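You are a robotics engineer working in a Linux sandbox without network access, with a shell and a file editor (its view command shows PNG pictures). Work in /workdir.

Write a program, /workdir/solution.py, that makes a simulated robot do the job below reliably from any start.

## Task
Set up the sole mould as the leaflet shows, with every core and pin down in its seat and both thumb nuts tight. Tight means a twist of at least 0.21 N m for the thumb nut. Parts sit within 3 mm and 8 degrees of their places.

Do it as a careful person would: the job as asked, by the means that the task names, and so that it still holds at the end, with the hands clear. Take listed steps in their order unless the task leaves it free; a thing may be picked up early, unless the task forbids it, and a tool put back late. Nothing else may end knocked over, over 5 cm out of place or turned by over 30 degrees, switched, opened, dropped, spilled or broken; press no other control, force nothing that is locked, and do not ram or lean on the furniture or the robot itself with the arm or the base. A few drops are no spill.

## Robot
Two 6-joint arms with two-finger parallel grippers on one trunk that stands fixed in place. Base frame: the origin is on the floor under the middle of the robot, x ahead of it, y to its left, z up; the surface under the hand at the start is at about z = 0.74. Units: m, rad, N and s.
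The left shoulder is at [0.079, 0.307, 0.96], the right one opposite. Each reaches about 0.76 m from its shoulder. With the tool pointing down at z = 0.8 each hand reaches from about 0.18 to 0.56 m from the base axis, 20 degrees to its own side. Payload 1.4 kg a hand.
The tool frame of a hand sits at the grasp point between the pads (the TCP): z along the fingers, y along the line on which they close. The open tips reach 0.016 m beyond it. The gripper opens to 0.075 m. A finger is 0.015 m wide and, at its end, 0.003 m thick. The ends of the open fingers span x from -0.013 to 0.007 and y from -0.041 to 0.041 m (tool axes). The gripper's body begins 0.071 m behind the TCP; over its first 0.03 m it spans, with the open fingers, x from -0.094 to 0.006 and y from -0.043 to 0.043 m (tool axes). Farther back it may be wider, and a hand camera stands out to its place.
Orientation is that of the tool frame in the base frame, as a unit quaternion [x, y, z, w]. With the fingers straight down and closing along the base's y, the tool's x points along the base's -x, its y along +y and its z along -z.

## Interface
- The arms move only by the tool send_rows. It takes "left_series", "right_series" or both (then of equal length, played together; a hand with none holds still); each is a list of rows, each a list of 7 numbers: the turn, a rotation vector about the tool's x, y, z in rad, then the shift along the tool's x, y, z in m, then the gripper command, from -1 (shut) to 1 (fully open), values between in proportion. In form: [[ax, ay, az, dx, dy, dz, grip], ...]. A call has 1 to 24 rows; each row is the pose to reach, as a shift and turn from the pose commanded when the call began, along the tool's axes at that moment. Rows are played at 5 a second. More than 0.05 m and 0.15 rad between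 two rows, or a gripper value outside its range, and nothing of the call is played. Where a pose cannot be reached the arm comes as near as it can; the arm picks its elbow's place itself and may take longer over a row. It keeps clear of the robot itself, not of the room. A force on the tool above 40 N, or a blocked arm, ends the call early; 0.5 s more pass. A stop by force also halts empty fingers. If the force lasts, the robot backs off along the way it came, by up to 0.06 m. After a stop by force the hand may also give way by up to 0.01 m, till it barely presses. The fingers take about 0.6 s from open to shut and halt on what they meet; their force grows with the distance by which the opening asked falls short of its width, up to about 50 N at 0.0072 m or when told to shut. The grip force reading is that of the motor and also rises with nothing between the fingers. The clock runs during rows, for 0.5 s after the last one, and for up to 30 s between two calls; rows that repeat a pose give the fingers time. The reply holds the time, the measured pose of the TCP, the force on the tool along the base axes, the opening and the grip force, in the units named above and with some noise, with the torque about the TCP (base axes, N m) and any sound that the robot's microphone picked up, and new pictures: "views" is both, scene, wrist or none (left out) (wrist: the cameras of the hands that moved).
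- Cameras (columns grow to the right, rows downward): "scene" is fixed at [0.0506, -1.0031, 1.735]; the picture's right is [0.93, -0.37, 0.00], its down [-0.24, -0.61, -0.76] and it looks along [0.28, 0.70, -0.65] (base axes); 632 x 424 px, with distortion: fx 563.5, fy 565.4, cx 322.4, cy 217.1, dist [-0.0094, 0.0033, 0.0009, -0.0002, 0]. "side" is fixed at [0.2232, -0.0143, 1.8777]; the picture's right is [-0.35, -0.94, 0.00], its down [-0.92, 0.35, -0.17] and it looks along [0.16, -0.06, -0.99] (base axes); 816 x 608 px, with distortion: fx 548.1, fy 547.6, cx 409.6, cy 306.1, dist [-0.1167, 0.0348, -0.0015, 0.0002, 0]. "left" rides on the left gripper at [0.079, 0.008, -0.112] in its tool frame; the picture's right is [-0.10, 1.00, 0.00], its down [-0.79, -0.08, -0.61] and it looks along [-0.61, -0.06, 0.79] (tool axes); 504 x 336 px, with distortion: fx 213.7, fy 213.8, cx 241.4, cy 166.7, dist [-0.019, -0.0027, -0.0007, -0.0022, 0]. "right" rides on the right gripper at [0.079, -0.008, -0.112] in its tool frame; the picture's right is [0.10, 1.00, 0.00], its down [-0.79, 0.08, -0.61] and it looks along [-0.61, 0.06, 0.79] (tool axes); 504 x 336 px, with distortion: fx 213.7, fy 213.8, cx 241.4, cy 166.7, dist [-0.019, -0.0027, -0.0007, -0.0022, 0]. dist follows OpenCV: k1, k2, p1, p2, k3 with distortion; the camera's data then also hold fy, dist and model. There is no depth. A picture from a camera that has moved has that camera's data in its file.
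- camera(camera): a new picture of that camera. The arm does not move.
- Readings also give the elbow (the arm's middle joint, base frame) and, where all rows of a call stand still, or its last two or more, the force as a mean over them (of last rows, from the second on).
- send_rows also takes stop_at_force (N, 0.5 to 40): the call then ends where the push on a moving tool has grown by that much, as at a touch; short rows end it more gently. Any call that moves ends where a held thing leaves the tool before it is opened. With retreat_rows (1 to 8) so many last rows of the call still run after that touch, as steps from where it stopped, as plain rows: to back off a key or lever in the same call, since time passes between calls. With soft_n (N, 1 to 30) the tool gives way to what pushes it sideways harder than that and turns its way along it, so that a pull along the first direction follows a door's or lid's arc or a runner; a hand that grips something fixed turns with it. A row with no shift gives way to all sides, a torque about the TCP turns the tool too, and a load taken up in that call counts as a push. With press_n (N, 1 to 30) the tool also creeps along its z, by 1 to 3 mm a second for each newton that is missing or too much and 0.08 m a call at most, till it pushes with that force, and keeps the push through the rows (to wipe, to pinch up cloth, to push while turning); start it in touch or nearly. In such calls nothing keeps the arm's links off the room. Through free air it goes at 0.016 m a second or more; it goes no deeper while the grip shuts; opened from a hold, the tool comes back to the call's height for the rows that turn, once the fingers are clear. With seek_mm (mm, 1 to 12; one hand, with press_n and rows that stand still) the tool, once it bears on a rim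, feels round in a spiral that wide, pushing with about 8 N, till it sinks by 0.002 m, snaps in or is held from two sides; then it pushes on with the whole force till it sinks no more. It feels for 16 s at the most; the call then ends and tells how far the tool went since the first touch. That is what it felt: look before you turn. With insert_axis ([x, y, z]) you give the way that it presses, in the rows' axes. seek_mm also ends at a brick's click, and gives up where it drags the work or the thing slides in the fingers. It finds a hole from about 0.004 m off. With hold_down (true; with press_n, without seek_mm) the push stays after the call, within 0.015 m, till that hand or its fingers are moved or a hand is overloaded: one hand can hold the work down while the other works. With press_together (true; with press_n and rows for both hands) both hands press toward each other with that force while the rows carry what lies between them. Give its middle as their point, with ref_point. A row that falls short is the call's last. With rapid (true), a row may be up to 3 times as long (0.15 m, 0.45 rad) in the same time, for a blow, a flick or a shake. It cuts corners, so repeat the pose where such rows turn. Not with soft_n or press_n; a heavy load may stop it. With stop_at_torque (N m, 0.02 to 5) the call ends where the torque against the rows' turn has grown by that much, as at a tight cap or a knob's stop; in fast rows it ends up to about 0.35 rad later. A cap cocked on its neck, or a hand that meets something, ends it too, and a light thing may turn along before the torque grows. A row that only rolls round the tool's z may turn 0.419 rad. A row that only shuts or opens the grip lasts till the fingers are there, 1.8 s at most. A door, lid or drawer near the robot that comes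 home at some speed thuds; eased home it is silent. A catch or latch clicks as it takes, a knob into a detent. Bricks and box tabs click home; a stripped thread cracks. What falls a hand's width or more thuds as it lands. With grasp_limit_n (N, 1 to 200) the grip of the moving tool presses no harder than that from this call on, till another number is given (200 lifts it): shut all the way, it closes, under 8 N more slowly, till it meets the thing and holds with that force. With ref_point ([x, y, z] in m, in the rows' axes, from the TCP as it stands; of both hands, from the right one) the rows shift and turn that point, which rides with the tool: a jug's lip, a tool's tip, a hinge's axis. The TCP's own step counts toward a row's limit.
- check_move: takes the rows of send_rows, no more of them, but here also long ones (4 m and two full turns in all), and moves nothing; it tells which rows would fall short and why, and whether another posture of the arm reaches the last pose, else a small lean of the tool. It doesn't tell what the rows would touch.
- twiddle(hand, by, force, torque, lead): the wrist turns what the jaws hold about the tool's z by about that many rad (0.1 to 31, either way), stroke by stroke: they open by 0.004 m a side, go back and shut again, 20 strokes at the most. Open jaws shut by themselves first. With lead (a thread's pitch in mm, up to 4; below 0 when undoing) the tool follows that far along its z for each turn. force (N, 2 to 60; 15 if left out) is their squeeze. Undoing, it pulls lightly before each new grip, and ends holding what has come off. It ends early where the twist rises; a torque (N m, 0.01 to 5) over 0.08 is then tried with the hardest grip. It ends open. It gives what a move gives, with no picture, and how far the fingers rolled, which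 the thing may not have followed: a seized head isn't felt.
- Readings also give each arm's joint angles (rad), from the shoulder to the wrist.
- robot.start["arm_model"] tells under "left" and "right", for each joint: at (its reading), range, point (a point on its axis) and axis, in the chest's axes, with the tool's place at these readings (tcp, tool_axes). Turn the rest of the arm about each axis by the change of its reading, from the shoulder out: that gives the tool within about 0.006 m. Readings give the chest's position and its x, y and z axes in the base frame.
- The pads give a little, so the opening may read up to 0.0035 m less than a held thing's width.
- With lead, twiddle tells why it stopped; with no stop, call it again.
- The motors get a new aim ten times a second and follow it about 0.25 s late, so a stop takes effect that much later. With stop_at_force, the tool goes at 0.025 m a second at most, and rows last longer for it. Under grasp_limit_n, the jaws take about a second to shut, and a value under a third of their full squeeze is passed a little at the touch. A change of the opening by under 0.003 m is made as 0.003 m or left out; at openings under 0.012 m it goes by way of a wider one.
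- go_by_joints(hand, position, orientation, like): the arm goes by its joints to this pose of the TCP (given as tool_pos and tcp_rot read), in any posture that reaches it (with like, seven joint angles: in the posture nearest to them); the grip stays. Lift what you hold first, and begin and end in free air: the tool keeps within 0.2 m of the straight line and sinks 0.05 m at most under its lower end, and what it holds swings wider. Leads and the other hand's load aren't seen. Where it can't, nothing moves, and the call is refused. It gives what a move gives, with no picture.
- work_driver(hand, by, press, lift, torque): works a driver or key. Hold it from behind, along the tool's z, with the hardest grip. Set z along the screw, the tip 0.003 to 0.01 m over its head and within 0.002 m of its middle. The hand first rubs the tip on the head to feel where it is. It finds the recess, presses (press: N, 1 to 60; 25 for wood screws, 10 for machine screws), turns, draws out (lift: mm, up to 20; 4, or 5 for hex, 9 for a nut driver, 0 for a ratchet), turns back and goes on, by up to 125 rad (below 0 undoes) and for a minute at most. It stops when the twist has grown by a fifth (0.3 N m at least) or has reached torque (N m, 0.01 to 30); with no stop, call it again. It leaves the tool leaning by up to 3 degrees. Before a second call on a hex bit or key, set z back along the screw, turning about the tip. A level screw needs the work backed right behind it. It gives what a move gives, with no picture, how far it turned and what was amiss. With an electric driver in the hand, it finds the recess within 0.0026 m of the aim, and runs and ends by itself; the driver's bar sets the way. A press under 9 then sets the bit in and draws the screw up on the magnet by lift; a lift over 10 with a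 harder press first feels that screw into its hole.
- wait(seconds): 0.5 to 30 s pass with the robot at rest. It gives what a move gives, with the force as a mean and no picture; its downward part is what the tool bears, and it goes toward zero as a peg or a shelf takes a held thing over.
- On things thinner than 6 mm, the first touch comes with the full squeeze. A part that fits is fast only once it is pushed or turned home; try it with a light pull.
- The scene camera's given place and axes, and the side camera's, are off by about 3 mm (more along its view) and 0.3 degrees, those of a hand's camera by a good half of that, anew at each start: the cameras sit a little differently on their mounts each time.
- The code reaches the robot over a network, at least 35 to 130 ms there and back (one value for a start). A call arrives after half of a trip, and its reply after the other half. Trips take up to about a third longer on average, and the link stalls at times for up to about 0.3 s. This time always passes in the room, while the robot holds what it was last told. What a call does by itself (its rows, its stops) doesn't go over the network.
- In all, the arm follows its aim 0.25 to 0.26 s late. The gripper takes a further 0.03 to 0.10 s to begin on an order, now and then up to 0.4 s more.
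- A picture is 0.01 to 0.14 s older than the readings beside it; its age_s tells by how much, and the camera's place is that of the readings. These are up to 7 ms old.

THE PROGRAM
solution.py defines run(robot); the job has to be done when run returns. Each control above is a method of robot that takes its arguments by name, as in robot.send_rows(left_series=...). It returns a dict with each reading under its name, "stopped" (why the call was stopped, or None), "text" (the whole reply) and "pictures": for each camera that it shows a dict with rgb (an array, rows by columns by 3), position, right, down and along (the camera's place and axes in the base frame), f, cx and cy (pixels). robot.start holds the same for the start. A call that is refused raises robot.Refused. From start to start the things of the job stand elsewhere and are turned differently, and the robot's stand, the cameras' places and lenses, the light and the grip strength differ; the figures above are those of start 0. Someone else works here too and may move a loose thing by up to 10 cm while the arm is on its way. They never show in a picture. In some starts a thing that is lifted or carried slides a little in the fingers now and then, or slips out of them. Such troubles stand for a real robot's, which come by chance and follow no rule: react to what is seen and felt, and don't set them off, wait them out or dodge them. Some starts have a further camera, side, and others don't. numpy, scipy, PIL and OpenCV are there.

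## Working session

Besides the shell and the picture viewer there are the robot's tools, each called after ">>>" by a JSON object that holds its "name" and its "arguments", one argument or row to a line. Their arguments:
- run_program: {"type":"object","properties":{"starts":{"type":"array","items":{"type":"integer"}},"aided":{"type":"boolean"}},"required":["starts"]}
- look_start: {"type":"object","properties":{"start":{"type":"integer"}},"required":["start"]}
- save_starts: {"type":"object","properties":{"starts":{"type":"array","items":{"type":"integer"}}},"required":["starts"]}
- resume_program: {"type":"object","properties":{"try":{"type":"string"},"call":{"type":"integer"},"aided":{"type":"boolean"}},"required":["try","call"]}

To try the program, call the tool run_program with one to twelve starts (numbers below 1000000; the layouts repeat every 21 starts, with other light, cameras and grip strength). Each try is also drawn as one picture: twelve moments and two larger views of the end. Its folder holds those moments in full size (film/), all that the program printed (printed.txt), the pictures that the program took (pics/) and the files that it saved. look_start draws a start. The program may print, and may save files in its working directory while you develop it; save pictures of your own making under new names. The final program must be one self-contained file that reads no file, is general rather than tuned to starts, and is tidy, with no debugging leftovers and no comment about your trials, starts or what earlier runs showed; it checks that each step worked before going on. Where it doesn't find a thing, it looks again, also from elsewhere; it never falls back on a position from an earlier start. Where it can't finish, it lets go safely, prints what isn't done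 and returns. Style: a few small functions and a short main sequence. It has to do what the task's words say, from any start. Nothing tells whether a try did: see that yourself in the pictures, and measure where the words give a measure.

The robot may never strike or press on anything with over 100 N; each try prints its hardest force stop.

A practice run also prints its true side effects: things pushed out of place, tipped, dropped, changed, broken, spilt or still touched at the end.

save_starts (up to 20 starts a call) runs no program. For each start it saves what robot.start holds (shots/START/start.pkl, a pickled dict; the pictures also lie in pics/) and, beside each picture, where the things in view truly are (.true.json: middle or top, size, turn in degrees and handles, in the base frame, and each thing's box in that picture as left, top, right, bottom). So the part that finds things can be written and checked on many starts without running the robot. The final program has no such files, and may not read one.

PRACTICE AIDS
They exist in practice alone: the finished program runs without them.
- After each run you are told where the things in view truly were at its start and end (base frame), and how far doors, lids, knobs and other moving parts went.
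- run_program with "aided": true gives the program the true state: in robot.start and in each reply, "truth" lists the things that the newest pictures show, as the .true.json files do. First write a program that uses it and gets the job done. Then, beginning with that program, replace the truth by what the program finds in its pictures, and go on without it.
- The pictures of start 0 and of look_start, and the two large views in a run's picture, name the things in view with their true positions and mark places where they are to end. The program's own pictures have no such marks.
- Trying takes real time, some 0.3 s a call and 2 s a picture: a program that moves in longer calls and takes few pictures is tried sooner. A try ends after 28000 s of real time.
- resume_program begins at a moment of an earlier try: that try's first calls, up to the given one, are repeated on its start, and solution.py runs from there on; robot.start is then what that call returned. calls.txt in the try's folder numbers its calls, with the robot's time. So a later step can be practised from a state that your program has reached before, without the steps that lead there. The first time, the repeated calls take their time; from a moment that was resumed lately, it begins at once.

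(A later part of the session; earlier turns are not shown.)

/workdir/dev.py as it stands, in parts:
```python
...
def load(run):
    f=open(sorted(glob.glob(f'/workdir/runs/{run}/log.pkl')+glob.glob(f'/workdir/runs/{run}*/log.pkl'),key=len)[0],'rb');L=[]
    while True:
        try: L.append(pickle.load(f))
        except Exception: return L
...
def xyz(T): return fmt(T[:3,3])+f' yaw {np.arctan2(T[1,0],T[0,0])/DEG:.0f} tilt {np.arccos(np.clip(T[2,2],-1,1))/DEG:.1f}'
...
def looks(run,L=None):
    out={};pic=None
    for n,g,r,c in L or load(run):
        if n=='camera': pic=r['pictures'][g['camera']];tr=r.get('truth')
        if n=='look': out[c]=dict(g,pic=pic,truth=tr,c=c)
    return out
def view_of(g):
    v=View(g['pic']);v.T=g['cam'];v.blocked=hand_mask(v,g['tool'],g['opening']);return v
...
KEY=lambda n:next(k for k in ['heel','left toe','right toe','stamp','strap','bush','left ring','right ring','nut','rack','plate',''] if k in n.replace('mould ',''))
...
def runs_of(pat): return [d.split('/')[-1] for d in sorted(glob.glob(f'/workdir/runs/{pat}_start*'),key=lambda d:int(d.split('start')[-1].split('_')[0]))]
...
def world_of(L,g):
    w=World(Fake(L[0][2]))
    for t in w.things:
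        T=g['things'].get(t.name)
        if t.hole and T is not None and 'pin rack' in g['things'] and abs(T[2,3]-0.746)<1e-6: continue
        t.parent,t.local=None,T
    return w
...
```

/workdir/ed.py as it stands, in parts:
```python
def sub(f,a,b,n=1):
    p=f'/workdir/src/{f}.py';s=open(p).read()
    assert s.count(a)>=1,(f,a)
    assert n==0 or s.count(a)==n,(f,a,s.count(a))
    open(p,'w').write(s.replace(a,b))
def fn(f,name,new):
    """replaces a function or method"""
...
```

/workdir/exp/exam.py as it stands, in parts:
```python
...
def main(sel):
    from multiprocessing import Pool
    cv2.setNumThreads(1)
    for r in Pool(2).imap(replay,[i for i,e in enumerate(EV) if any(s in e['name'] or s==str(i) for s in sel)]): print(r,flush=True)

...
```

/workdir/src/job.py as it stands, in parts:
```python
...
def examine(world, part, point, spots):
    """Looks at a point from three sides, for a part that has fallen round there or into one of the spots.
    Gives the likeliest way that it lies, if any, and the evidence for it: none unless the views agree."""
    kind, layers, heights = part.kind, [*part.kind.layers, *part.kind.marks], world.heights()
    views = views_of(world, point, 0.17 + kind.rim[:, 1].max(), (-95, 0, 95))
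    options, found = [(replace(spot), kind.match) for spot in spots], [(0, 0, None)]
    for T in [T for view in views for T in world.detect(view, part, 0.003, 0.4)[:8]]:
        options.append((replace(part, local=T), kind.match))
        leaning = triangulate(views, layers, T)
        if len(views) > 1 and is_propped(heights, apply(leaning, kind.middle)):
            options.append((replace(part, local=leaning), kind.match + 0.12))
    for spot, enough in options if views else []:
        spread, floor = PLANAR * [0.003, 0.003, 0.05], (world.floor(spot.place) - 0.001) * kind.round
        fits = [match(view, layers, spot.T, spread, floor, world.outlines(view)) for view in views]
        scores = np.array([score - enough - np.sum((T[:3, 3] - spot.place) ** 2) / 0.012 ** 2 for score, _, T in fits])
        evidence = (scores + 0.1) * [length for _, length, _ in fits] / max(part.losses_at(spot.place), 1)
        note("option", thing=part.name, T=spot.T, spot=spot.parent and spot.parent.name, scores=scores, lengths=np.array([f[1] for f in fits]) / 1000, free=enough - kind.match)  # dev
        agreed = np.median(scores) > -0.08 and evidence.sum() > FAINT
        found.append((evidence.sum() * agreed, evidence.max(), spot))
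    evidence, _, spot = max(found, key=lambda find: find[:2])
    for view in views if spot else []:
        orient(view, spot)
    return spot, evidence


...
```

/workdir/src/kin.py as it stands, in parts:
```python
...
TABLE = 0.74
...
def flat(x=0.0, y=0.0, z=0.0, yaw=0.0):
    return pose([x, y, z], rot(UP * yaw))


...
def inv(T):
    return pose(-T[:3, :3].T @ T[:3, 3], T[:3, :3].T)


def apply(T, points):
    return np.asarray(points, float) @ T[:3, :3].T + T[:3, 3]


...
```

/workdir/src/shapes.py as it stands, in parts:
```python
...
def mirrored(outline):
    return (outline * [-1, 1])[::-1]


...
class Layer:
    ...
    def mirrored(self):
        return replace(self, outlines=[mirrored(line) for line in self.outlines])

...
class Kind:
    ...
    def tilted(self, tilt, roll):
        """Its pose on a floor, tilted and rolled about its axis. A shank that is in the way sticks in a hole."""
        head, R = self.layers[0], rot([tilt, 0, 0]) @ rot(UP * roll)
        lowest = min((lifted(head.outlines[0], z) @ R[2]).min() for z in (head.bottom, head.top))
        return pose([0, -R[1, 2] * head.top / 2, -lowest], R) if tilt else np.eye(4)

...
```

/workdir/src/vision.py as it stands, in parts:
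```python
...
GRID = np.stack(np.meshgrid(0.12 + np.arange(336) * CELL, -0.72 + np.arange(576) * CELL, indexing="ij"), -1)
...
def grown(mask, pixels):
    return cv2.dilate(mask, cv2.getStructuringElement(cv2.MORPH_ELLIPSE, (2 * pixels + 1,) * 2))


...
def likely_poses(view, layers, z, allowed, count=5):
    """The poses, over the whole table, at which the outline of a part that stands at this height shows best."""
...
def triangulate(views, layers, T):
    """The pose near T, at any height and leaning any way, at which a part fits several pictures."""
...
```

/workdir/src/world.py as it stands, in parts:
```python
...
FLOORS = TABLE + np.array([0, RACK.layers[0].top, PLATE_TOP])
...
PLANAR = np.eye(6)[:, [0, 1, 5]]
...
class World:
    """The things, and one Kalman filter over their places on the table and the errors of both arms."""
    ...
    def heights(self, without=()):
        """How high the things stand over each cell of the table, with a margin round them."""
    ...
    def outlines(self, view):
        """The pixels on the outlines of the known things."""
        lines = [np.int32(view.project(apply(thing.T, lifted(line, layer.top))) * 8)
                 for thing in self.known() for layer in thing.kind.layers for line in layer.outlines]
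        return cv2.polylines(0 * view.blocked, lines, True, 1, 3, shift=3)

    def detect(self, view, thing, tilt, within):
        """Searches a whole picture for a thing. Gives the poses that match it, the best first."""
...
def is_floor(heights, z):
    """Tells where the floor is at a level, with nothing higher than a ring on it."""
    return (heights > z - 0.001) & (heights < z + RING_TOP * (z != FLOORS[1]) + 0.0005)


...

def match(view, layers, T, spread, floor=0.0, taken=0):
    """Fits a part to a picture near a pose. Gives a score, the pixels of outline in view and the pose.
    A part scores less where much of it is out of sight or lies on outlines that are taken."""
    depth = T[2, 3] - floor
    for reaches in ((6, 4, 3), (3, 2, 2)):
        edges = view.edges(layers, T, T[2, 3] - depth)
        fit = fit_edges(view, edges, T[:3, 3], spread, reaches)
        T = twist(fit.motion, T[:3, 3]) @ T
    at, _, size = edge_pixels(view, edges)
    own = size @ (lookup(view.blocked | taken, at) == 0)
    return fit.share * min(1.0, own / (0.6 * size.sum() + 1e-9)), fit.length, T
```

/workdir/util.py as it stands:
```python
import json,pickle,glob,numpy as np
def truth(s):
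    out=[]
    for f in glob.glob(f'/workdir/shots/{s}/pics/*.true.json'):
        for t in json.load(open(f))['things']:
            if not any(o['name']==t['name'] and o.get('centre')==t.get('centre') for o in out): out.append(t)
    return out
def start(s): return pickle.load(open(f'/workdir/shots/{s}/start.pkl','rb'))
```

View /workdir/v/a.png

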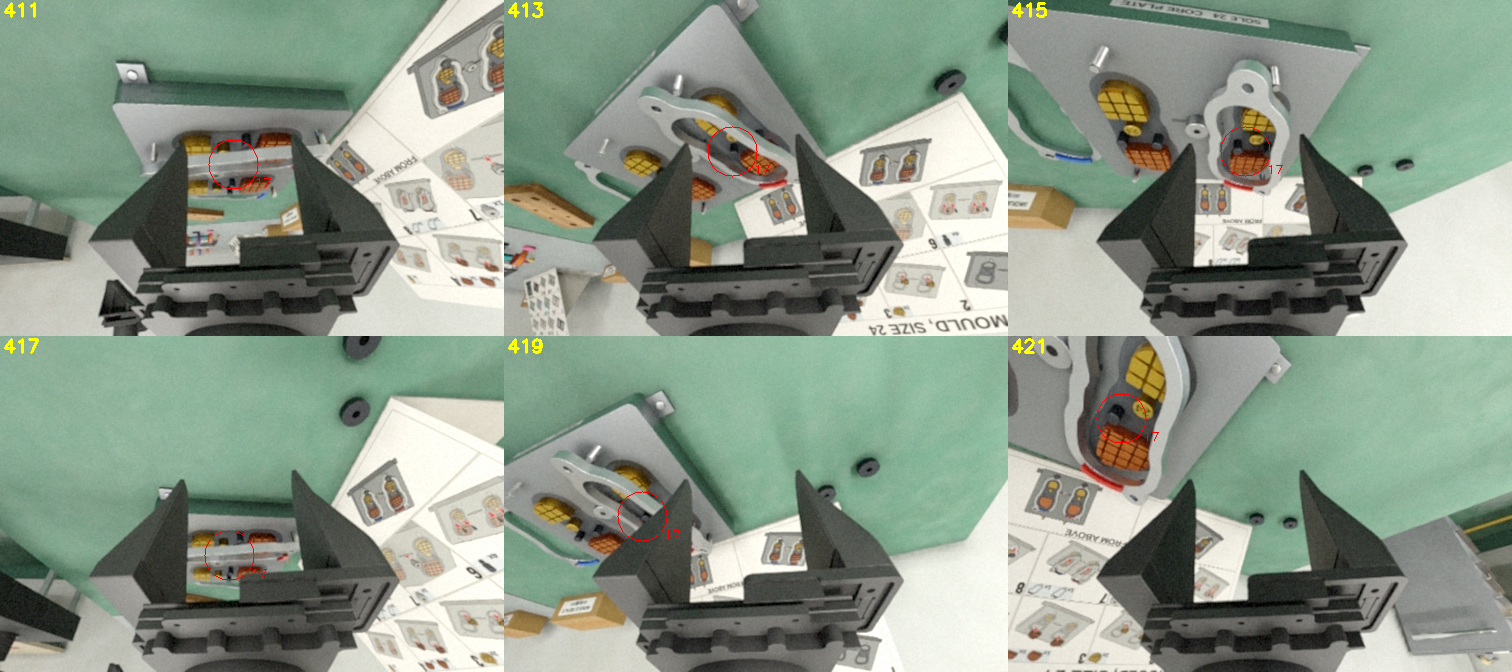

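```bash
cd /workdir && cat > /tmp/a.py <<'E'
exec(open('dev.py').read())
L=load('030_start159');LK=looks('030_start159',L)
V=[view_of(LK[k]) for k in (411,413,415)]
w=world_of(L,LK[415]);part=next(t for t in w.parts if t.name=='left ring');part.handled=True
kind=part.kind;layers=kind.layers;H=w.heights()
print('lost', [xyz(LK[k]['things']['left ring']) for k in LK if 400<k<411])
def sc(T):
    return np.round([match(v,layers,T,PLANAR*[0.003,0.003,0.05],0,w.outlines(v))[0] for v in V],2)
for i,v in enumerate(V):
    eye=v.T[:3,3];print('eye',eye)
    near=np.hypot(np.linalg.norm(GRID - eye[:2], axis=2), eye[2] - TABLE) < 0.4
    for z in list(FLOORS[[0,2]])+[0.79]:
        t=time.time()
        G=likely_poses(v,layers,z,near&(is_floor(H,z) if z<0.78 else H>0.76))
        t1=time.time()
        for T in G:
            U=triangulate(V,layers,T)
            print(i,xyz(T),'->',xyz(U),sc(U))
        print(t1-t,time.time()-t1)
E
python /tmp/a.py; cat src/plan.py
```

```text
lost ['[574.1 160.9 740.0] yaw -84 tilt 0.0', '[574.1 160.9 740.0] yaw -84 tilt 0.0', '[573.2 162.6 761.0] yaw -84 tilt 0.3']
eye [0.5362 0.2564 0.9188]
0 [830.0 110.0 740.0] yaw 60 tilt 0.0 -> [830.3 111.4 739.6] yaw 63 tilt 2.0 [0.21 0.22 0.14]
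0 [817.5 122.5 740.0] yaw -130 tilt 0.0 -> [827.4 121.9 736.2] yaw -130 tilt 13.5 [0.19 0.17 0.17]
0 [570.0 100.0 740.0] yaw -87 tilt 0.0 -> [568.3 98.7 737.4] yaw -86 tilt 8.5 [0.09 0.07 0.1 ]
0 [675.0 100.0 740.0] yaw 90 tilt 0.0 -> [673.6 98.2 736.2] yaw 87 tilt 10.0 [0.12 0.04 0.09]
0 [820.0 95.0 740.0] yaw -127 tilt 0.0 -> [805.9 97.6 743.1] yaw -130 tilt 5.7 [0.17 0.25 0.14]
0.3251614570617676 0.3359951972961426
0 [625.0 60.0 772.0] yaw 93 tilt 0.0 -> [628.5 58.6 771.6] yaw 90 tilt 3.9 [0.19 0.16 0.17]
0 [570.0 57.5 772.0] yaw 93 tilt 0.0 -> [566.4 56.0 765.8] yaw 94 tilt 5.0 [0.19 0.15 0.1 ]
0 [617.5 -77.5 772.0] yaw 100 tilt 0.0 -> [614.8 -68.1 774.7] yaw 98 tilt 1.9 [0.23 0.31 0.24]
0 [562.5 42.5 772.0] yaw 113 tilt 0.0 -> [569.2 42.7 768.8] yaw 107 tilt 6.5 [0.15 0.12 0.12]
0 [577.5 57.5 772.0] yaw -97 tilt 0.0 -> [580.2 49.7 769.6] yaw -98 tilt 4.8 [0.15 0.14 0.16]
0.2573556900024414 0.3316514492034912
0 [595.0 80.0 790.0] yaw -97 tilt 0.0 -> [589.0 76.6 789.2] yaw -92 tilt 1.9 [0.15 0.14 0.1 ]
0 [605.0 75.0 790.0] yaw 97 tilt 0.0 -> [614.6 76.1 782.4] yaw 99 tilt 6.1 [0.19 0.22 0.13]
0 [570.0 65.0 790.0] yaw -77 tilt 0.0 -> [576.5 62.2 788.0] yaw -78 tilt 0.3 [0.18 0.13 0.13]
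0 [570.0 80.0 790.0] yaw -93 tilt 0.0 -> [569.7 76.4 787.2] yaw -92 tilt 3.6 [0.13 0.13 0.13]
0 [620.0 77.5 790.0] yaw 93 tilt 0.0 -> [615.4 80.6 787.2] yaw 96 tilt 4.5 [0.16 0.22 0.08]
0.24583673477172852 0.3178892135620117
eye [0.4189 0.1318 0.9682]
1 [427.5 -20.0 740.0] yaw 3 tilt 0.0 -> [428.9 -29.8 738.0] yaw 1 tilt 12.8 [0.1  0.07 0.07]
1 [690.0 192.5 740.0] yaw 17 tilt 0.0 -> [707.6 189.0 734.1] yaw 5 tilt 12.4 [0.19 0.21 0.13]
1 [427.5 -72.5 740.0] yaw 177 tilt 0.0 -> [426.0 -74.3 744.3] yaw 174 tilt 11.8 [0.06 0.07 0.07]
1 [725.0 197.5 740.0] yaw 147 tilt 0.0 -> [721.3 190.5 739.9] yaw 154 tilt 2.6 [0.18 0.16 0.1 ]
1 [425.0 -52.5 740.0] yaw 3 tilt 0.0 -> [425.5 -45.2 738.7] yaw 1 tilt 13.4 [0.06 0.08 0.08]
0.24322080612182617 0.29060840606689453
1 [600.0 -10.0 772.0] yaw 107 tilt 0.0 -> [605.3 -8.7 769.8] yaw 113 tilt 6.5 [0.27 0.33 0.18]
1 [552.5 -27.5 772.0] yaw -77 tilt 0.0 -> [554.7 -31.0 766.8] yaw -73 tilt 4.9 [0.15 0.22 0.16]
1 [635.0 -67.5 772.0] yaw 100 tilt 0.0 -> [626.9 -68.7 772.8] yaw 97 tilt 4.0 [0.22 0.29 0.26]
1 [495.0 -32.5 772.0] yaw -173 tilt 0.0 -> [499.5 -34.6 769.3] yaw -175 tilt 5.1 [0.13 0.19 0.17]
1 [610.0 -12.5 772.0] yaw -83 tilt 0.0 -> [610.9 -6.4 772.3] yaw -84 tilt 6.2 [0.28 0.34 0.17]
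0.28965115547180176 0.3270528316497803
1 [582.5 0.0 790.0] yaw -87 tilt 0.0 -> [579.5 9.6 788.1] yaw -85 tilt 16.7 [0.5  0.83 0.84]
1 [550.0 40.0 790.0] yaw 107 tilt 0.0 -> [555.0 41.2 795.7] yaw 109 tilt 6.9 [0.23 0.16 0.12]
1 [577.5 20.0 790.0] yaw -77 tilt 0.0 -> [582.1 9.5 782.9] yaw -84 tilt 9.3 [0.34 0.43 0.51]
1 [607.5 -52.5 790.0] yaw 103 tilt 0.0 -> [619.4 -64.7 776.0] yaw 99 tilt 2.6 [0.24 0.31 0.24]
1 [577.5 22.5 790.0] yaw 87 tilt 0.0 -> [578.4 22.5 789.8] yaw 87 tilt 2.9 [0.15 0.28 0.17]
0.2609395980834961 0.3244328498840332
eye [ 0.3635 -0.0227  0.9374]
2 [590.0 -242.5 740.0] yaw -93 tilt 0.0 -> [595.6 -242.5 739.5] yaw -102 tilt 1.5 [0.   0.   0.03]
2 [642.5 -197.5 740.0] yaw 180 tilt 0.0 -> [642.2 -198.2 743.3] yaw -173 tilt 5.9 [0.14 0.06 0.23]
2 [617.5 -245.0 740.0] yaw -103 tilt 0.0 -> [605.4 -244.5 739.1] yaw -105 tilt 5.0 [0.03 0.03 0.09]
2 [637.5 107.5 740.0] yaw -77 tilt 0.0 -> [631.4 105.6 749.9] yaw -76 tilt 3.6 [0.13 0.11 0.13]
2 [667.5 110.0 740.0] yaw 97 tilt 0.0 -> [658.8 107.3 739.3] yaw 101 tilt 9.3 [0.09 0.1  0.12]
0.2517659664154053 0.3137023448944092
2 [595.0 10.0 772.0] yaw -83 tilt 0.0 -> [583.2 9.7 782.7] yaw -84 tilt 9.4 [0.33 0.42 0.51]
2 [622.5 -67.5 772.0] yaw 97 tilt 0.0 -> [620.0 -68.1 773.9] yaw 96 tilt 3.3 [0.23 0.3  0.26]
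2 [585.0 7.5 772.0] yaw 83 tilt 0.0 -> [585.4 8.0 775.2] yaw 85 tilt 2.2 [0.27 0.21 0.21]
2 [580.0 7.5 772.0] yaw -83 tilt 0.0 -> [579.1 8.8 779.4] yaw -84 tilt 4.1 [0.27 0.33 0.37]
2 [592.5 -70.0 772.0] yaw 97 tilt 0.0 -> [592.2 -65.8 776.7] yaw 100 tilt 3.7 [0.2  0.26 0.2 ]
0.24952101707458496 0.3315274715423584
2 [577.5 10.0 790.0] yaw -80 tilt 0.0 -> [579.5 9.6 788.1] yaw -85 tilt 16.7 [0.49 0.83 0.84]
2 [592.5 7.5 790.0] yaw 103 tilt 0.0 -> [584.8 7.6 791.7] yaw 105 tilt 9.3 [0.17 0.37 0.28]
2 [597.5 10.0 790.0] yaw -87 tilt 0.0 -> [602.1 12.9 782.9] yaw -85 tilt 8.6 [0.34 0.3  0.34]
2 [572.5 10.0 790.0] yaw 90 tilt 0.0 -> [575.0 10.1 783.8] yaw 88 tilt 8.9 [0.3  0.3  0.22]
2 [555.0 -70.0 790.0] yaw -93 tilt 0.0 -> [558.0 -74.2 780.6] yaw -93 tilt 6.8 [0.19 0.2  0.16]
0.2990872859954834 0.3296835422515869


# ---------------------------------------------------------------- choosing grips and viewpoints

PAD = np.array([0.0005, 0, 0.008])
LEANS = np.r_[1:40:3, 40:47:1.5] * DEG
CARRY = TABLE + 0.1
HOVER = 0.005
JAM_SIZE = np.array([0.03, 0.03, 0.12, 0.3, 0.3, 0.3])


@dataclass
class Carry:
    """A way to move a part with one grip."""
    cost: float = np.inf
    arm: Arm = None
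    grip: tuple = None
    opening: float = WIDEST     # of the jaws as they come down
    hold: np.ndarray = None     # the pose of the tool on the part
    goal: Thing = None          # the seat that the part ends in


def heading_to(arm, place):
    return np.arctan2(*(place - arm.base)[1::-1])


def grip_frame(kind, grip):
    return flat(*grip[:2], (kind.tips + kind.layers[0].top) / 2, grip[2])


def hold_pose(kind, grip, lean, deep=1.0, up=UP):
    """The pose of the tool on a part, given which of the part's directions points up.
    On a part that has to be turned back the fingertips stay a little short."""
    frame, R = grip_frame(kind, grip), tool_turn(0, lean)
    x, _, z = up @ frame[:3, :3]
    under = (frame[2, 3] - kind.tips) * deep + (FINGER[1:5] @ R[2]).min()
    return frame @ pose(R=rot([0, np.arctan2(x, z), 0])) @ pose([-R[0] @ (PAD + UP * 0.0035 * (z < 0.5)), 0, -under], R)


@lru_cache
def hand_points(opening):
    """Points on the fingers, the gripper's body and the camera, in the tool frame."""
    finger = np.vstack([np.linspace(a, b, 8) for a, b in zip(FINGER, np.roll(FINGER, -1, 0))]) + [0, opening / 2, 0]
    body = [(x, y, -0.069 - 0.22 * x * (y < 0.04))
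            for x, y in product(np.linspace(-0.094, 0.006, 8), np.linspace(0, 0.047, 5))]
    camera = list(product([0.06, 0.08, 0.109], np.linspace(0, 0.032, 5), [-0.086, -0.11, -0.135]))
    half = np.vstack([finger, body, camera])
    return np.vstack([half, half * [1, -1, 1]])


def is_clear(tool, heights, *openings):
    points = apply(tool, np.vstack([hand_points(opening) for opening in openings]))
    return np.all(points[:, 2] > height_at(heights, points) + 0.001)


def strain(arm, tool, heights, *openings, lift=0.0):
    """How awkward it is to reach a tool pose and to lift from there; infinite where the hand would touch something."""
    far_off = leeway(inverse(arm.hand, pose((arm.base - tool[:3, 3]) * 0.04) @ tool)) < -0.02
    if far_off or not is_clear(tool, heights, *openings):
        return np.inf
    room = leeway(arm.solve(pose(UP * lift) @ tool))
    jams = sum(np.linalg.norm(difference(tool, jam) / JAM_SIZE) < 1 for jam in arm.jams)
    return 0.05 / (room + 0.02) ** 2 + jams if room > 0.02 else np.inf


def slant(tool):
    return ((np.arccos(-tool[2, 2]) + 0.2) / 0.6) ** 2 / 2


def setting_strain(arm, goal, hold, heights, width):
    tool, lift = goal.T @ hold, min(goal.kind.depth, 0.02) + HOVER
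    return slant(tool) + strain(arm, tool, heights, width, width + 0.01, lift=lift)


def turned(seat, turn):
    return replace(seat, local=seat.local @ flat(yaw=turn))


def carries(arm, start, goal, heights, lean, deep, slack):
    """The ways for an arm to take a part from a pose to a seat, with the fingers at one lean, depth and opening."""
    kind, up, takes = goal.kind, start[2, :3], []
    for grip in kind.grips:
        if abs(up[1] * np.cos(grip[2]) - up[0] * np.sin(grip[2])) < 0.55:
            hold, opening = hold_pose(kind, grip, lean, deep, up), min(grip[3] + slack, WIDEST)
            cost = strain(arm, start @ hold, heights, opening, grip[3])
            if cost < 3:
                takes.append(Carry(cost / 2 + slant(start @ hold) + 10 * (1 - deep), arm, grip, opening, hold))
    for rank, way in enumerate(sorted(takes, key=lambda way: way.cost)):
        for turn in TURNS if kind.round and rank < 2 else [0]:
            end = turned(goal, turn)
            dislike = 5 + 2 * min(turn, 2 * np.pi - turn) if kind is STAMP and up[2] > 0.99 else 0.05
            if abs((end.T @ way.hold)[2, 1]) < 0.1:
                cost = way.cost + dislike * (turn != 0) + setting_strain(arm, end, way.hold, heights, way.grip[3])
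                yield replace(way, goal=end, cost=cost)


def best_carry(world, start, goal, heights):
    """The least awkward way to take a part from a pose to a seat. The grip is shallow or cramped only if need be."""
    best, leans = Carry(), LEANS if start[2, 2] > 0.7 else np.r_[LEANS, -LEANS]
    for room in ((1.0, 0.018), (0.65, 0.018), (0.3, 0.018), (0.6, 0.008)):
        if best.cost > 8:
            ways = [way for arm, lean in product(world.arms, leans)
                    for way in carries(arm, start, goal, heights, lean, *room)]
            best = min([best, *ways], key=lambda way: way.cost)
    return best


def clear_spot(world, heights):
    """A free place on the table in front of the plate, where both arms reach."""
    room = cv2.distanceTransform(np.uint8(heights < TABLE + 0.001), cv2.DIST_L2, 5) * CELL
    wish = [world.plate.place[0] - 0.225, 0]
    cost = np.linalg.norm(GRID - wish, axis=2) - 3 * np.minimum(room, 0.085)
    return GRID[np.unravel_index(np.argmin(cost), cost.shape)]


def stops(world, part, heights, stance):
    """Seats where a part may be left in a stance, to be taken up with another grip.
    Over the table a hand can't lean far enough to change the stance, so the part is left to tip the last bit."""
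    if part.hole and part.hole.known and stance == 0:
        return [part.hole]
    tilt = (90 * stance + 11 * (stance < stance_of(part.T))) * DEG
    yaws = TURNS[::3] if np.sin(tilt) > 0.1 else [0] if part.kind.round else TURNS[[0, 2, -2, 4, -4]]
    roll = max(part.kind.rolls, key=lambda roll: max(rot(UP * roll * DEG)[1] @ part.T[2, :3], 0.5)) * DEG
    spot = flat(*clear_spot(world, heights), TABLE, yaw_of(world.plate.T))
    return [Thing(part.name, part.kind, None, spot @ flat(yaw=yaw) @ part.kind.tilted(tilt, roll)) for yaw in yaws]


def plan_carry(world, part, seat, stance):
    """The next carry that brings a part from a stance toward its seat. One that has fallen over is first turned back;
    one that leans and can't be set upright is first laid down."""
    heights = world.heights([part])
    goals = stops(world, part, heights, stance - 1) if stance else [seat]

    def onward(start):
        return min((best_carry(world, start, goal, heights) for goal in goals), key=lambda way: way.cost)

    best = onward(part.T)
    for stop in stops(world, part, heights, stance) if best.cost > 4 + 4 * stance else []:
        first = best_carry(world, part.T, stop, heights)
        cost = 0.3 * first.cost + onward(stop.T).cost + 1 if first.arm else np.inf
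        if cost < best.cost:
            best = replace(first, cost=cost)
    return best if best.arm or stance or part.T[2, 2] > 0.95 else plan_carry(world, part, seat, 1)


def viewpoint(arm, point, distance, bearing):
    """Joint angles from which a hand's camera sees a point: from above, or else at a slant along a bearing.
    Where the arm falls short, the point is seen from farther off or at the picture's side."""
    found = [(np.inf, None)]
    wish = -UP if bearing is None else tool_turn(heading_to(arm, point) + bearing * DEG, 32 * DEG)[:, 2]
    headings, leans = range(-150, 151, 15), range(-35, 45, 7)
    for heading, lean, farther, aside in product(headings, leans, (1, 1.3, 1.7), (-0.6, 0, 0.6)):
        R, aim = tool_turn(heading * DEG, lean * DEG), arm.mount[:3, :3] @ [aside, -0.15, 1]
        tool = pose(point - R @ (aim * distance * farther + arm.mount[:3, 3]), R)
        tool[2, 3] = max(tool[2, 3], CARRY)
        q = inverse(arm.hand, tool)
        in_front = tool[0, 3] > 0.28 and tool[1, 3] * SIDE[arm.hand] > -0.15
        if in_front and leeway(q) > 0.12 and is_clear(tool, STAND, WIDEST):
            found.append((0.05 * abs(q[5]) - wish @ R @ unit(aim) + farther + 0.3 * abs(aside), q))
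    return min(found, key=lambda view: view[0])[1]
```

```bash
cd /workdir && cat exp/events2.py; df -h . | tail -1; cat ed.py; cat build.sh final.sh
```

```text
exec(open('dev.py').read())
EV=[]
R={'43':[(44,63),(76,103)],'50':[(399,439),(588,750),(853,960)],'52':[(45,65),(808,868)],'56':[(372,394),(518,545)],'57':[(44,77),(245,293),(733,770)],'61':[(409,491),(793,820)],'64':[(44,90),(163,210)]}
for run in runs_of('021'):
    s=run[-2:]
    if s not in R: continue
    L=load(run);LK=looks('',L);seen=set()
    for n,g,r,c in L:
        if n=='option' and c not in seen and any(a<=c<=b for a,b in R[s]):
            prev=max(seen,default=0);seen.add(c);cs=[k for k in LK if prev<k<=c and not LK[k]['held']][-3:]
            if not LK[c]['truth']: continue
            M=LK[c]['things']['plate']@inv(flat(0.579,-0.05,TABLE,-np.pi/2))
            tr=[dict(o,centre=apply(M,o['centre'])) for k in cs for o in LK[k]['truth'] if 'centre' in o and KEY(o['name'])==KEY(g['thing'])]
            EV.append(dict(run=run,c=c,name=g['thing'],looks=[LK[k] for k in cs],truth=tr,start=L[0][2]))
pickle.dump(EV,open('exp/events2.pkl','wb'));print(len(EV))
/dev/vda        252G   31G   51G  38% /
def sub(f,a,b,n=1):
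    p=f'/workdir/src/{f}.py';s=open(p).read()
    assert s.count(a)>=1,(f,a)
    assert n==0 or s.count(a)==n,(f,a,s.count(a))
    open(p,'w').write(s.replace(a,b))
def fn(f,name,new):
    """replaces a function or method"""
    import ast
    p=f'/workdir/src/{f}.py';s=open(p).read();L=s.split('\n')
    N=[n for n in ast.walk(ast.parse(s)) if isinstance(n,(ast.FunctionDef,ast.ClassDef)) and n.name==name]
    assert len(N)==1,(name,len(N));n=N[0]
    a=min([n.lineno]+[d.lineno for d in n.decorator_list])-1;b=n.end_lineno
    if not new:
        while L[a-1]=='': a-=1
    open(p,'w').write('\n'.join(L[:a]+(new.strip('\n').split('\n') if new else [])+L[b:]))
#!/bin/bash
cd /workdir
cat src/kin.py src/log.py src/shapes.py src/vision.py src/world.py src/arm.py src/plan.py src/job.py $1 > solution.py
python3 -c "import ast;ast.parse(open('solution.py').read())" && wc -l solution.py
#!/bin/bash
cd /workdir
cat src/{kin,shapes,vision,world,arm,plan,job}.py | grep -v '# dev$' > solution.py
python3 -m py_compile solution.py && ! grep -n 'note(\|logged\|pickle\|open(' solution.py; wc -l solution.py
```

```bash
cd /workdir && cat > exp/events3.py <<'E'
"""usage: events3.py RUNPAT OUT [keys]"""
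exec(open('dev.py').read())
EV=[]
for run in runs_of(sys.argv[1]):
    L=load(run);LK=looks('',L);seen=set()
    for n,g,r,c in L:
        if n=='option' and c not in seen:
            prev=max(seen,default=0);seen.add(c);cs=[k for k in LK if prev<k<=c and not LK[k]['held']][-3:]
            if not LK[c]['truth']: continue
            M=LK[c]['things']['plate']@inv(flat(0.579,-0.05,TABLE,-np.pi/2))
            tr=[dict(o,centre=apply(M,o['centre'])) for k in cs for o in LK[k]['truth'] or [] if 'centre' in o and KEY(o['name'])==KEY(g['thing'])]
            EV.append(dict(run=run,c=c,name=g['thing'],looks=[LK[k] for k in cs],truth=tr,start=L[0][2]))
pickle.dump(EV,open(f'exp/events{sys.argv[2]}.pkl','wb'));print(len(EV))
E
python exp/events3.py 030 3 && cp -r src old/src13 && time EVS=3 python exp/exam.py ring toe heel > exp/e3base.txt; cat exp/e3base.txt
```

```text
96
Still running in the background as job /tmp/bash_jobs.1000/4715f0cfdbdc (pid 13993).
```

```bash
cd /workdir; cat /tmp/bash_jobs.1000/4715f0cfdbdc/rc 2>/dev/null; wc -l exp/e3base.txt; pgrep -af exam.py; cat exp/e3base.txt
```

```text
0
95 exp/e3base.txt
0 030_start158 59 heel ok  d1 t0/0 0.34 ev290 false -0.58 19s
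1 030_start158 190 right toe ok  d1 t0/0 0.34 ev339 false -0.42 12s
2 030_start158 425 left ring ok  d1 t178/178 0.30 ev897 FREE false -0.75 14s
3 030_start158 431 left ring ok  d1 t178/178 0.30 ev805 FREE false -1.64 14s
4 030_start158 455 left ring ok  d0 t178/178 0.29 ev825 FREE false -0.72 14s
5 030_start158 500 left ring ok  d1 t167/167 0.29 ev649 FREE false -0.59 11s
6 030_start158 507 left ring ok  d1 t167/167 0.29 ev875 FREE false -0.61 12s
7 030_start158 522 left ring ok  d1 t178/178 0.29 ev853 FREE false -0.63 13s
8 030_start158 574 left ring ok  d1 t0/0 0.38 ev700 false -0.60 12s
9 030_start158 581 left ring ok  d1 t0/0 0.36 ev1019 false -1.04 14s
10 030_start158 594 left ring ok  d0 t0/0 0.35 ev863 false -0.75 14s
11 030_start158 600 left ring ok  d0 t0/0 0.40 ev1070 false -0.58 16s
12 030_start158 647 right ring ok  d0 t0/0 0.33 ev800 false -0.54 15s
13 030_start159 101 heel ok  d1 t0/0 0.26 ev217 false -0.58 15s
14 030_start159 152 left toe ok  d1 t0/0 0.25 ev270 false -0.77 22s
15 030_start159 415 left ring NONE false -0.57 11s
16 030_start159 421 left ring NONE false -0.70 10s
17 030_start159 429 left ring NONE false -0.59 10s
18 030_start159 437 left ring NONE false -0.54 10s
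19 030_start159 443 left ring NONE false -1.12 10s
20 030_start159 449 left ring NONE false -0.54 11s
21 030_start159 456 left ring NONE false -0.59 10s
22 030_start159 463 left ring NONE false -0.58 9s
23 030_start159 469 left ring NONE false -0.56 9s
24 030_start159 476 left ring NONE false -0.58 10s
25 030_start159 499 right ring lead d19 t0/23 -0.15 ev-374 false -0.32 12s
26 030_start159 505 right ring ok  d0 t23/23 0.23 ev708 FREE false -0.26 11s
27 030_start160 100 heel ok  d1 t0/0 0.30 ev216 false -9.00 11s
28 030_start160 147 left toe ok  d1 t169/169 0.15 ev150 FREE false -0.30 12s
29 030_start160 153 left toe ok  d2 t169/169 0.21 ev171 FREE false -0.29 14s
30 030_start160 191 left toe ok  d1 t180/180 0.28 ev185 false -0.58 13s
31 030_start160 216 left toe ok  d0 t90/90 0.26 ev167 false -0.58 12s
32 030_start160 241 left toe ok  d1 t0/0 0.25 ev247 false -0.58 12s
33 030_start160 523 left ring NONE false -0.92 10s
34 030_start160 529 left ring ok  d1 t25/25 0.28 ev688 FREE false -0.30 12s
35 030_start160 589 right ring NONE false -0.23 13s
36 030_start160 595 right ring ok  d1 t23/22 0.20 ev556 FREE false -0.16 11s
37 030_start160 601 right ring ok  d1 t22/22 0.25 ev650 FREE false -0.20 11s
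38 030_start161 63 heel ok  d1 t1/0 0.22 ev174 FREE false -0.62 15s
39 030_start161 163 left toe ok  d1 t0/0 0.27 ev290 false -0.60 16s
40 030_start161 448 left ring NONE false -0.79 11s
41 030_start161 454 left ring ok  d1 t16/16 0.04 ev399 FREE false -0.43 11s
42 030_start161 460 left ring NONE false -0.52 10s
43 030_start161 503 right ring ok  d1 t23/23 0.23 ev653 FREE false -0.15 13s
44 030_start162 92 heel ok  d1 t0/0 0.23 ev202 false -9.00 14s
45 030_start162 135 left toe lead d13 t180/22 -0.38 ev-104 false -0.49 17s
46 030_start162 142 left toe ok  d1 t22/22 0.05 ev115 FREE false -0.49 16s
47 030_start162 156 left toe ok  d2 t0/0 0.23 ev195 false -0.07 19s
48 030_start162 173 left toe ok  d1 t0/0 0.04 ev103 false -0.59 19s
49 030_start162 216 right toe ok  d1 t0/0 0.29 ev144 false -0.58 8s
50 030_start162 222 right toe ok  d1 t0/0 0.28 ev270 false -0.22 19s
52 030_start162 484 left ring ok  d1 t16/16 0.22 ev719 FREE false -0.86 12s
53 030_start162 529 right ring NONE false -0.19 14s
54 030_start162 535 right ring ok  d2 t23/25 0.09 ev315 FREE false -0.12 14s
55 030_start162 541 right ring lead d21 t0/25 -0.20 ev-205 false -0.13 15s
56 030_start162 567 right ring ok  d1 t17/17 0.24 ev753 FREE false -0.25 13s
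57 030_start163 119 heel ok  d1 t0/0 0.31 ev213 false -0.58 18s
58 030_start163 139 heel ok  d1 t0/0 0.31 ev243 false -0.58 15s
59 030_start163 182 left toe ok  d1 t0/0 0.39 ev314 false -0.19 20s
60 030_start163 201 left toe ok  d2 t179/180 0.15 ev138 FREE false -0.47 19s
61 030_start163 215 left toe ok  d2 t162/161 0.25 ev194 FREE false -0.07 18s
62 030_start163 239 left toe ok  d1 t180/180 0.23 ev172 false -0.58 18s
63 030_start163 263 left toe ok  d1 t90/90 0.21 ev164 false -0.58 15s
64 030_start163 290 left toe ok  d1 t0/0 0.30 ev274 false -0.58 16s
65 030_start163 618 left ring NONE false -0.63 13s
66 030_start163 624 left ring ok  d1 t24/24 0.25 ev638 FREE false -0.25 14s
67 030_start163 630 left ring ok  d1 t24/24 0.29 ev825 FREE false -0.26 12s
68 030_start163 706 right ring ok  d1 t0/0 0.28 ev789 false -9.00 13s
69 030_start164 84 heel ok  d1 t0/0 0.34 ev266 false -0.60 14s
70 030_start164 133 left toe ok  d1 t0/0 0.26 ev299 false -9.00 18s
71 030_start164 405 left ring NONE false -0.69 13s
72 030_start164 411 left ring ok  d0 t28/28 0.21 ev691 FREE false -0.17 11s
73 030_start164 417 left ring NONE false -0.29 13s
74 030_start164 477 right ring ok  d1 t15/15 0.21 ev651 FREE false -0.27 12s
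75 030_start165 114 heel ok  d1 t0/0 0.29 ev256 false -9.00 19s
76 030_start165 135 heel ok  d1 t0/0 0.29 ev217 false -9.00 17s
77 030_start165 254 right toe ok  d1 t0/0 0.32 ev324 false -0.59 14s
78 030_start165 479 left ring ok  d1 t21/21 0.25 ev770 FREE false -0.23 14s
79 030_start165 506 left ring ok  d1 t10/9 0.29 ev807 FREE false -0.28 14s
80 030_start165 536 left ring ok  d1 t10/10 0.28 ev849 FREE false -0.56 14s
81 030_start165 583 right ring lead d21 t0/25 -0.14 ev-201 false -0.14 16s
82 030_start165 589 right ring ok  d0 t25/25 0.22 ev633 FREE false -0.10 12s
83 030_start165 595 right ring NONE false -0.15 16s
84 030_start166 64 heel ok  d1 t0/0 0.37 ev280 false -0.58 16s
85 030_start166 209 right toe ok  d1 t0/0 0.20 ev163 false -0.58 12s
86 030_start166 215 right toe ok  d1 t0/0 0.32 ev287 false -0.58 19s
87 030_start166 252 right toe ok  d1 t0/0 0.33 ev217 false -0.60 13s
88 030_start166 473 left ring ok  d0 t22/22 0.26 ev752 FREE false -0.65 12s
89 030_start166 535 right ring ok  d0 t21/21 0.23 ev647 FREE false -0.67 14s
90 030_start167 63 heel ok  d1 t21/22 0.16 ev162 FREE false -0.71 18s
91 030_start167 200 right toe ok  d0 t10/10 0.14 ev158 FREE false -9.00 11s
92 030_start167 437 left ring NONE false -0.87 12s
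93 030_start167 443 left ring ok  d1 t25/25 0.25 ev642 FREE false -0.16 14s
94 030_start167 449 left ring ok  d1 t25/25 0.28 ev809 FREE false -0.18 11s
95 030_start167 535 right ring ok  d1 t16/16 0.16 ev402 FREE false -9.00 12s
```

```bash
cd /workdir && python - <<'E'
from ed import *
sub('job','''    options, found = [(replace(spot), kind.match) for spot in spots], [(0, 0, None)]
    for T in [T for view in views for T in world.detect(view, part, 0.003, 0.4)[:8]]:
        options.append((replace(part, local=T), kind.match))
        leaning''','''    level = [T for view in views for T in world.detect(view, part, 0.003, 0.4)[:8]]
    options = [(replace(spot), kind.match) for spot in spots] + [(replace(part, local=T), kind.match) for T in level]
    found = [(0, 0, None)]
    for T in level + [T for view in views if not kind.round for T in raised_poses(view, kind, heights)]:
        leaning''')
sub('world','''def match(view, layers''','''def raised_poses(view, kind, heights):
    """The poses at which a part shows best a little above the table or the plate, near things that may prop it up."""
    props = grown(heights, 25)
    return [T for z in FLOORS[::2] + 0.018
            for T in likely_poses(view, kind.layers, z, (heights < z) & (props > z - 0.008))]


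def match(view, layers''')
E
cat > /tmp/b.py <<'E'
import sys
args=sys.argv[1:];sys.argv=sys.argv[:1]
exec(open('exp/exam.py').read())
World.detect=lambda *a:[]
main(args)
E
time EVS=3 timeout 550 python /tmp/b.py ring
```

```text
2 030_start158 425 left ring NONE false -0.54 4s
3 030_start158 431 left ring NONE false -0.48 3s
4 030_start158 455 left ring NONE false -0.48 3s
5 030_start158 500 left ring NONE false -0.50 3s
6 030_start158 507 left ring BAD d5 t13/167 0.04 ev209 FREE false -0.39 3s
7 030_start158 522 left ring NONE false -0.41 3s
8 030_start158 574 left ring NONE false -0.48 3s
9 030_start158 581 left ring NONE false -0.50 3s
10 030_start158 594 left ring NONE false -0.48 3s
11 030_start158 600 left ring NONE false -0.52 3s
12 030_start158 647 right ring ok  d0 t0/0 0.23 ev575 FREE false -0.54 3s
15 030_start159 415 left ring ok  d1 t17/17 0.13 ev251 FREE false -0.41 4s
16 030_start159 421 left ring NONE false -0.52 3s
17 030_start159 429 left ring ok  d1 t17/17 0.14 ev264 FREE false -0.48 4s
18 030_start159 437 left ring ok  d0 t17/17 0.11 ev242 FREE false -0.51 4s
19 030_start159 443 left ring NONE false -0.50 3s
20 030_start159 449 left ring NONE false -0.50 4s
21 030_start159 456 left ring NONE false -0.51 3s
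22 030_start159 463 left ring NONE false -0.54 3s
23 030_start159 469 left ring NONE false -0.55 3s
24 030_start159 476 left ring NONE false -0.58 3s
25 030_start159 499 right ring ok  d1 t23/23 0.19 ev685 FREE false -0.50 3s
26 030_start159 505 right ring ok  d0 t23/23 0.23 ev708 FREE false -0.49 4s
33 030_start160 523 left ring ok  d1 t25/25 0.24 ev747 FREE false -0.44 4s
34 030_start160 529 left ring ok  d1 t25/25 0.28 ev688 FREE false -0.52 4s
35 030_start160 589 right ring ok  d1 t22/22 0.21 ev535 FREE false -0.52 3s
36 030_start160 595 right ring ok  d1 t23/22 0.20 ev556 FREE false -0.47 3s
37 030_start160 601 right ring ok  d1 t22/22 0.25 ev650 FREE false -0.53 3s
40 030_start161 448 left ring ok  d1 t16/16 0.18 ev439 FREE false -0.51 3s
41 030_start161 454 left ring ok  d1 t16/16 0.04 ev399 FREE false -0.35 3s
42 030_start161 460 left ring ok  d1 t16/16 0.20 ev599 FREE false -0.50 3s
43 030_start161 503 right ring ok  d1 t23/23 0.23 ev653 FREE false -0.52 4s
52 030_start162 484 left ring ok  d1 t16/16 0.22 ev719 FREE false -0.54 4s
53 030_start162 529 right ring ok  d0 t26/25 0.20 ev634 FREE false -0.50 4s
54 030_start162 535 right ring ok  d1 t25/25 0.20 ev554 FREE false -0.61 3s
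55 030_start162 541 right ring ok  d0 t25/25 0.23 ev676 FREE false -0.49 4s
56 030_start162 567 right ring ok  d1 t17/17 0.25 ev730 FREE false -0.49 3s
65 030_start163 618 left ring ok  d1 t24/24 0.25 ev771 FREE false -0.48 4s
66 030_start163 624 left ring ok  d1 t24/24 0.25 ev638 FREE false -0.49 4s
67 030_start163 630 left ring ok  d1 t24/24 0.29 ev825 FREE false -0.48 4s
68 030_start163 706 right ring ok  d0 t0/0 0.27 ev779 false -0.50 4s
71 030_start164 405 left ring ok  d1 t28/28 0.20 ev505 FREE false -0.50 4s
72 030_start164 411 left ring ok  d0 t28/28 0.21 ev692 FREE false -0.47 4s
73 030_start164 417 left ring ok  d1 t28/28 0.17 ev502 FREE false -0.54 4s
74 030_start164 477 right ring ok  d1 t15/15 0.20 ev646 FREE false -0.48 4s
78 030_start165 479 left ring ok  d1 t21/21 0.25 ev770 FREE false -0.36 4s
79 030_start165 506 left ring ok  d1 t10/9 0.29 ev806 FREE false -0.54 3s
80 030_start165 536 left ring ok  d3 t8/10 0.20 ev584 FREE false -0.36 3s
81 030_start165 583 right ring ok  d0 t25/25 0.22 ev665 FREE false -0.51 4s
82 030_start165 589 right ring ok  d0 t25/25 0.22 ev633 FREE false -0.48 3s
83 030_start165 595 right ring ok  d0 t26/25 0.22 ev565 FREE false -0.48 4s
88 030_start166 473 left ring ok  d0 t22/22 0.26 ev752 FREE false -0.47 4s
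89 030_start166 535 right ring ok  d0 t21/21 0.23 ev647 FREE false -0.52 4s
92 030_start167 437 left ring ok  d0 t25/25 0.25 ev772 FREE false -0.50 4s
93 030_start167 443 left ring ok  d1 t25/25 0.25 ev643 FREE false -0.53 4s
94 030_start167 449 left ring ok  d1 t25/25 0.28 ev810 FREE false -0.49 4s
95 030_start167 535 right ring ok  d1 t16/16 0.16 ev402 FREE false -0.55 4s
real	1m41.581s
user	3m6.342s
sys	0m10.412s
```

```bash
cd /workdir && python - <<'E'
from ed import *
fn('world','raised_poses','''
def raised_poses(view, kind, heights):
    """The poses, either way up, at which a part shows best a little above a floor, near things that may prop it up."""
    props, ways = grown(heights, 25), ((kind, np.eye(4)), (kind.mirrored(), kind.tilted(np.pi, np.pi)))
    return [T @ way for z, (shown, way) in product(FLOORS[::2] + 0.018, ways)
            for T in likely_poses(view, shown.layers, z, (heights < z) & (props > z - 0.008))]
''')
E
ls -la exp/*.txt; wc -l exp/*.txt
(EVS=3 python exp/exam.py ring toe heel > exp/e3new.txt; EVS=2 python exp/exam.py ring toe heel > exp/e2new.txt; EVS= python exp/exam.py ring toe heel > exp/e1new.txt; echo done) 
```

```text
-rw-r--r-- 1 agent agent  9949 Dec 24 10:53 exp/base.txt
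-rw-r--r-- 1 agent agent  2287 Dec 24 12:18 exp/e2a.txt
-rw-r--r-- 1 agent agent  4794 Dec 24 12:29 exp/e2b.txt
-rw-r--r-- 1 agent agent  7108 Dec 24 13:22 exp/e2c.txt
-rw-r--r-- 1 agent agent  6421 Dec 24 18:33 exp/e3base.txt
-rw-r--r-- 1 agent agent 10508 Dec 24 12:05 exp/new.txt
-rw-r--r-- 1 agent agent  8688 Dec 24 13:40 exp/new2.txt
  173 exp/base.txt
   34 exp/e2a.txt
   73 exp/e2b.txt
  107 exp/e2c.txt
   95 exp/e3base.txt
  173 exp/new.txt
  133 exp/new2.txt
  788 total
Still running in the background as job /tmp/bash_jobs.1000/ce30f9dc74ed (pid 14074).
```

```bash
cd /workdir && cat > /tmp/cmp.py <<'E'
import sys,re
def rd(f): return {l.split()[0]:l.strip() for l in open(f) if l[0].isdigit()}
a,b=rd(sys.argv[1]),rd(sys.argv[2])
k=lambda l:re.search(r' (ok|BAD|lead|NONE)',l).group(1)
from collections import Counter
print(Counter((k(a[i]),k(b[i])) for i in b if i in a))
for i in b:
    if i not in a or (k(a[i])!=k(b[i]) and k(b[i])!='ok') or k(b[i])=='BAD': print(a.get(i),'\n   ',b[i])
print('false',sorted([float(l.split('false')[1].split()[0]) for l in b.values()])[-8:],sorted([float(a[i].split('false')[1].split()[0]) for i in b if i in a])[-8:])
E
python /tmp/cmp.py exp/e3base.txt exp/e3new.txt; wc -l exp/e?new.txt
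```

```text
Counter({('ok', 'ok'): 71, ('NONE', 'ok'): 13, ('NONE', 'NONE'): 7, ('lead', 'ok'): 4})
false [-0.15, -0.15, -0.14, -0.13, -0.12, -0.1, -0.07, -0.07] [-0.15, -0.15, -0.14, -0.13, -0.12, -0.1, -0.07, -0.07]
   0 exp/e2new.txt
  95 exp/e3new.txt
  95 total
```

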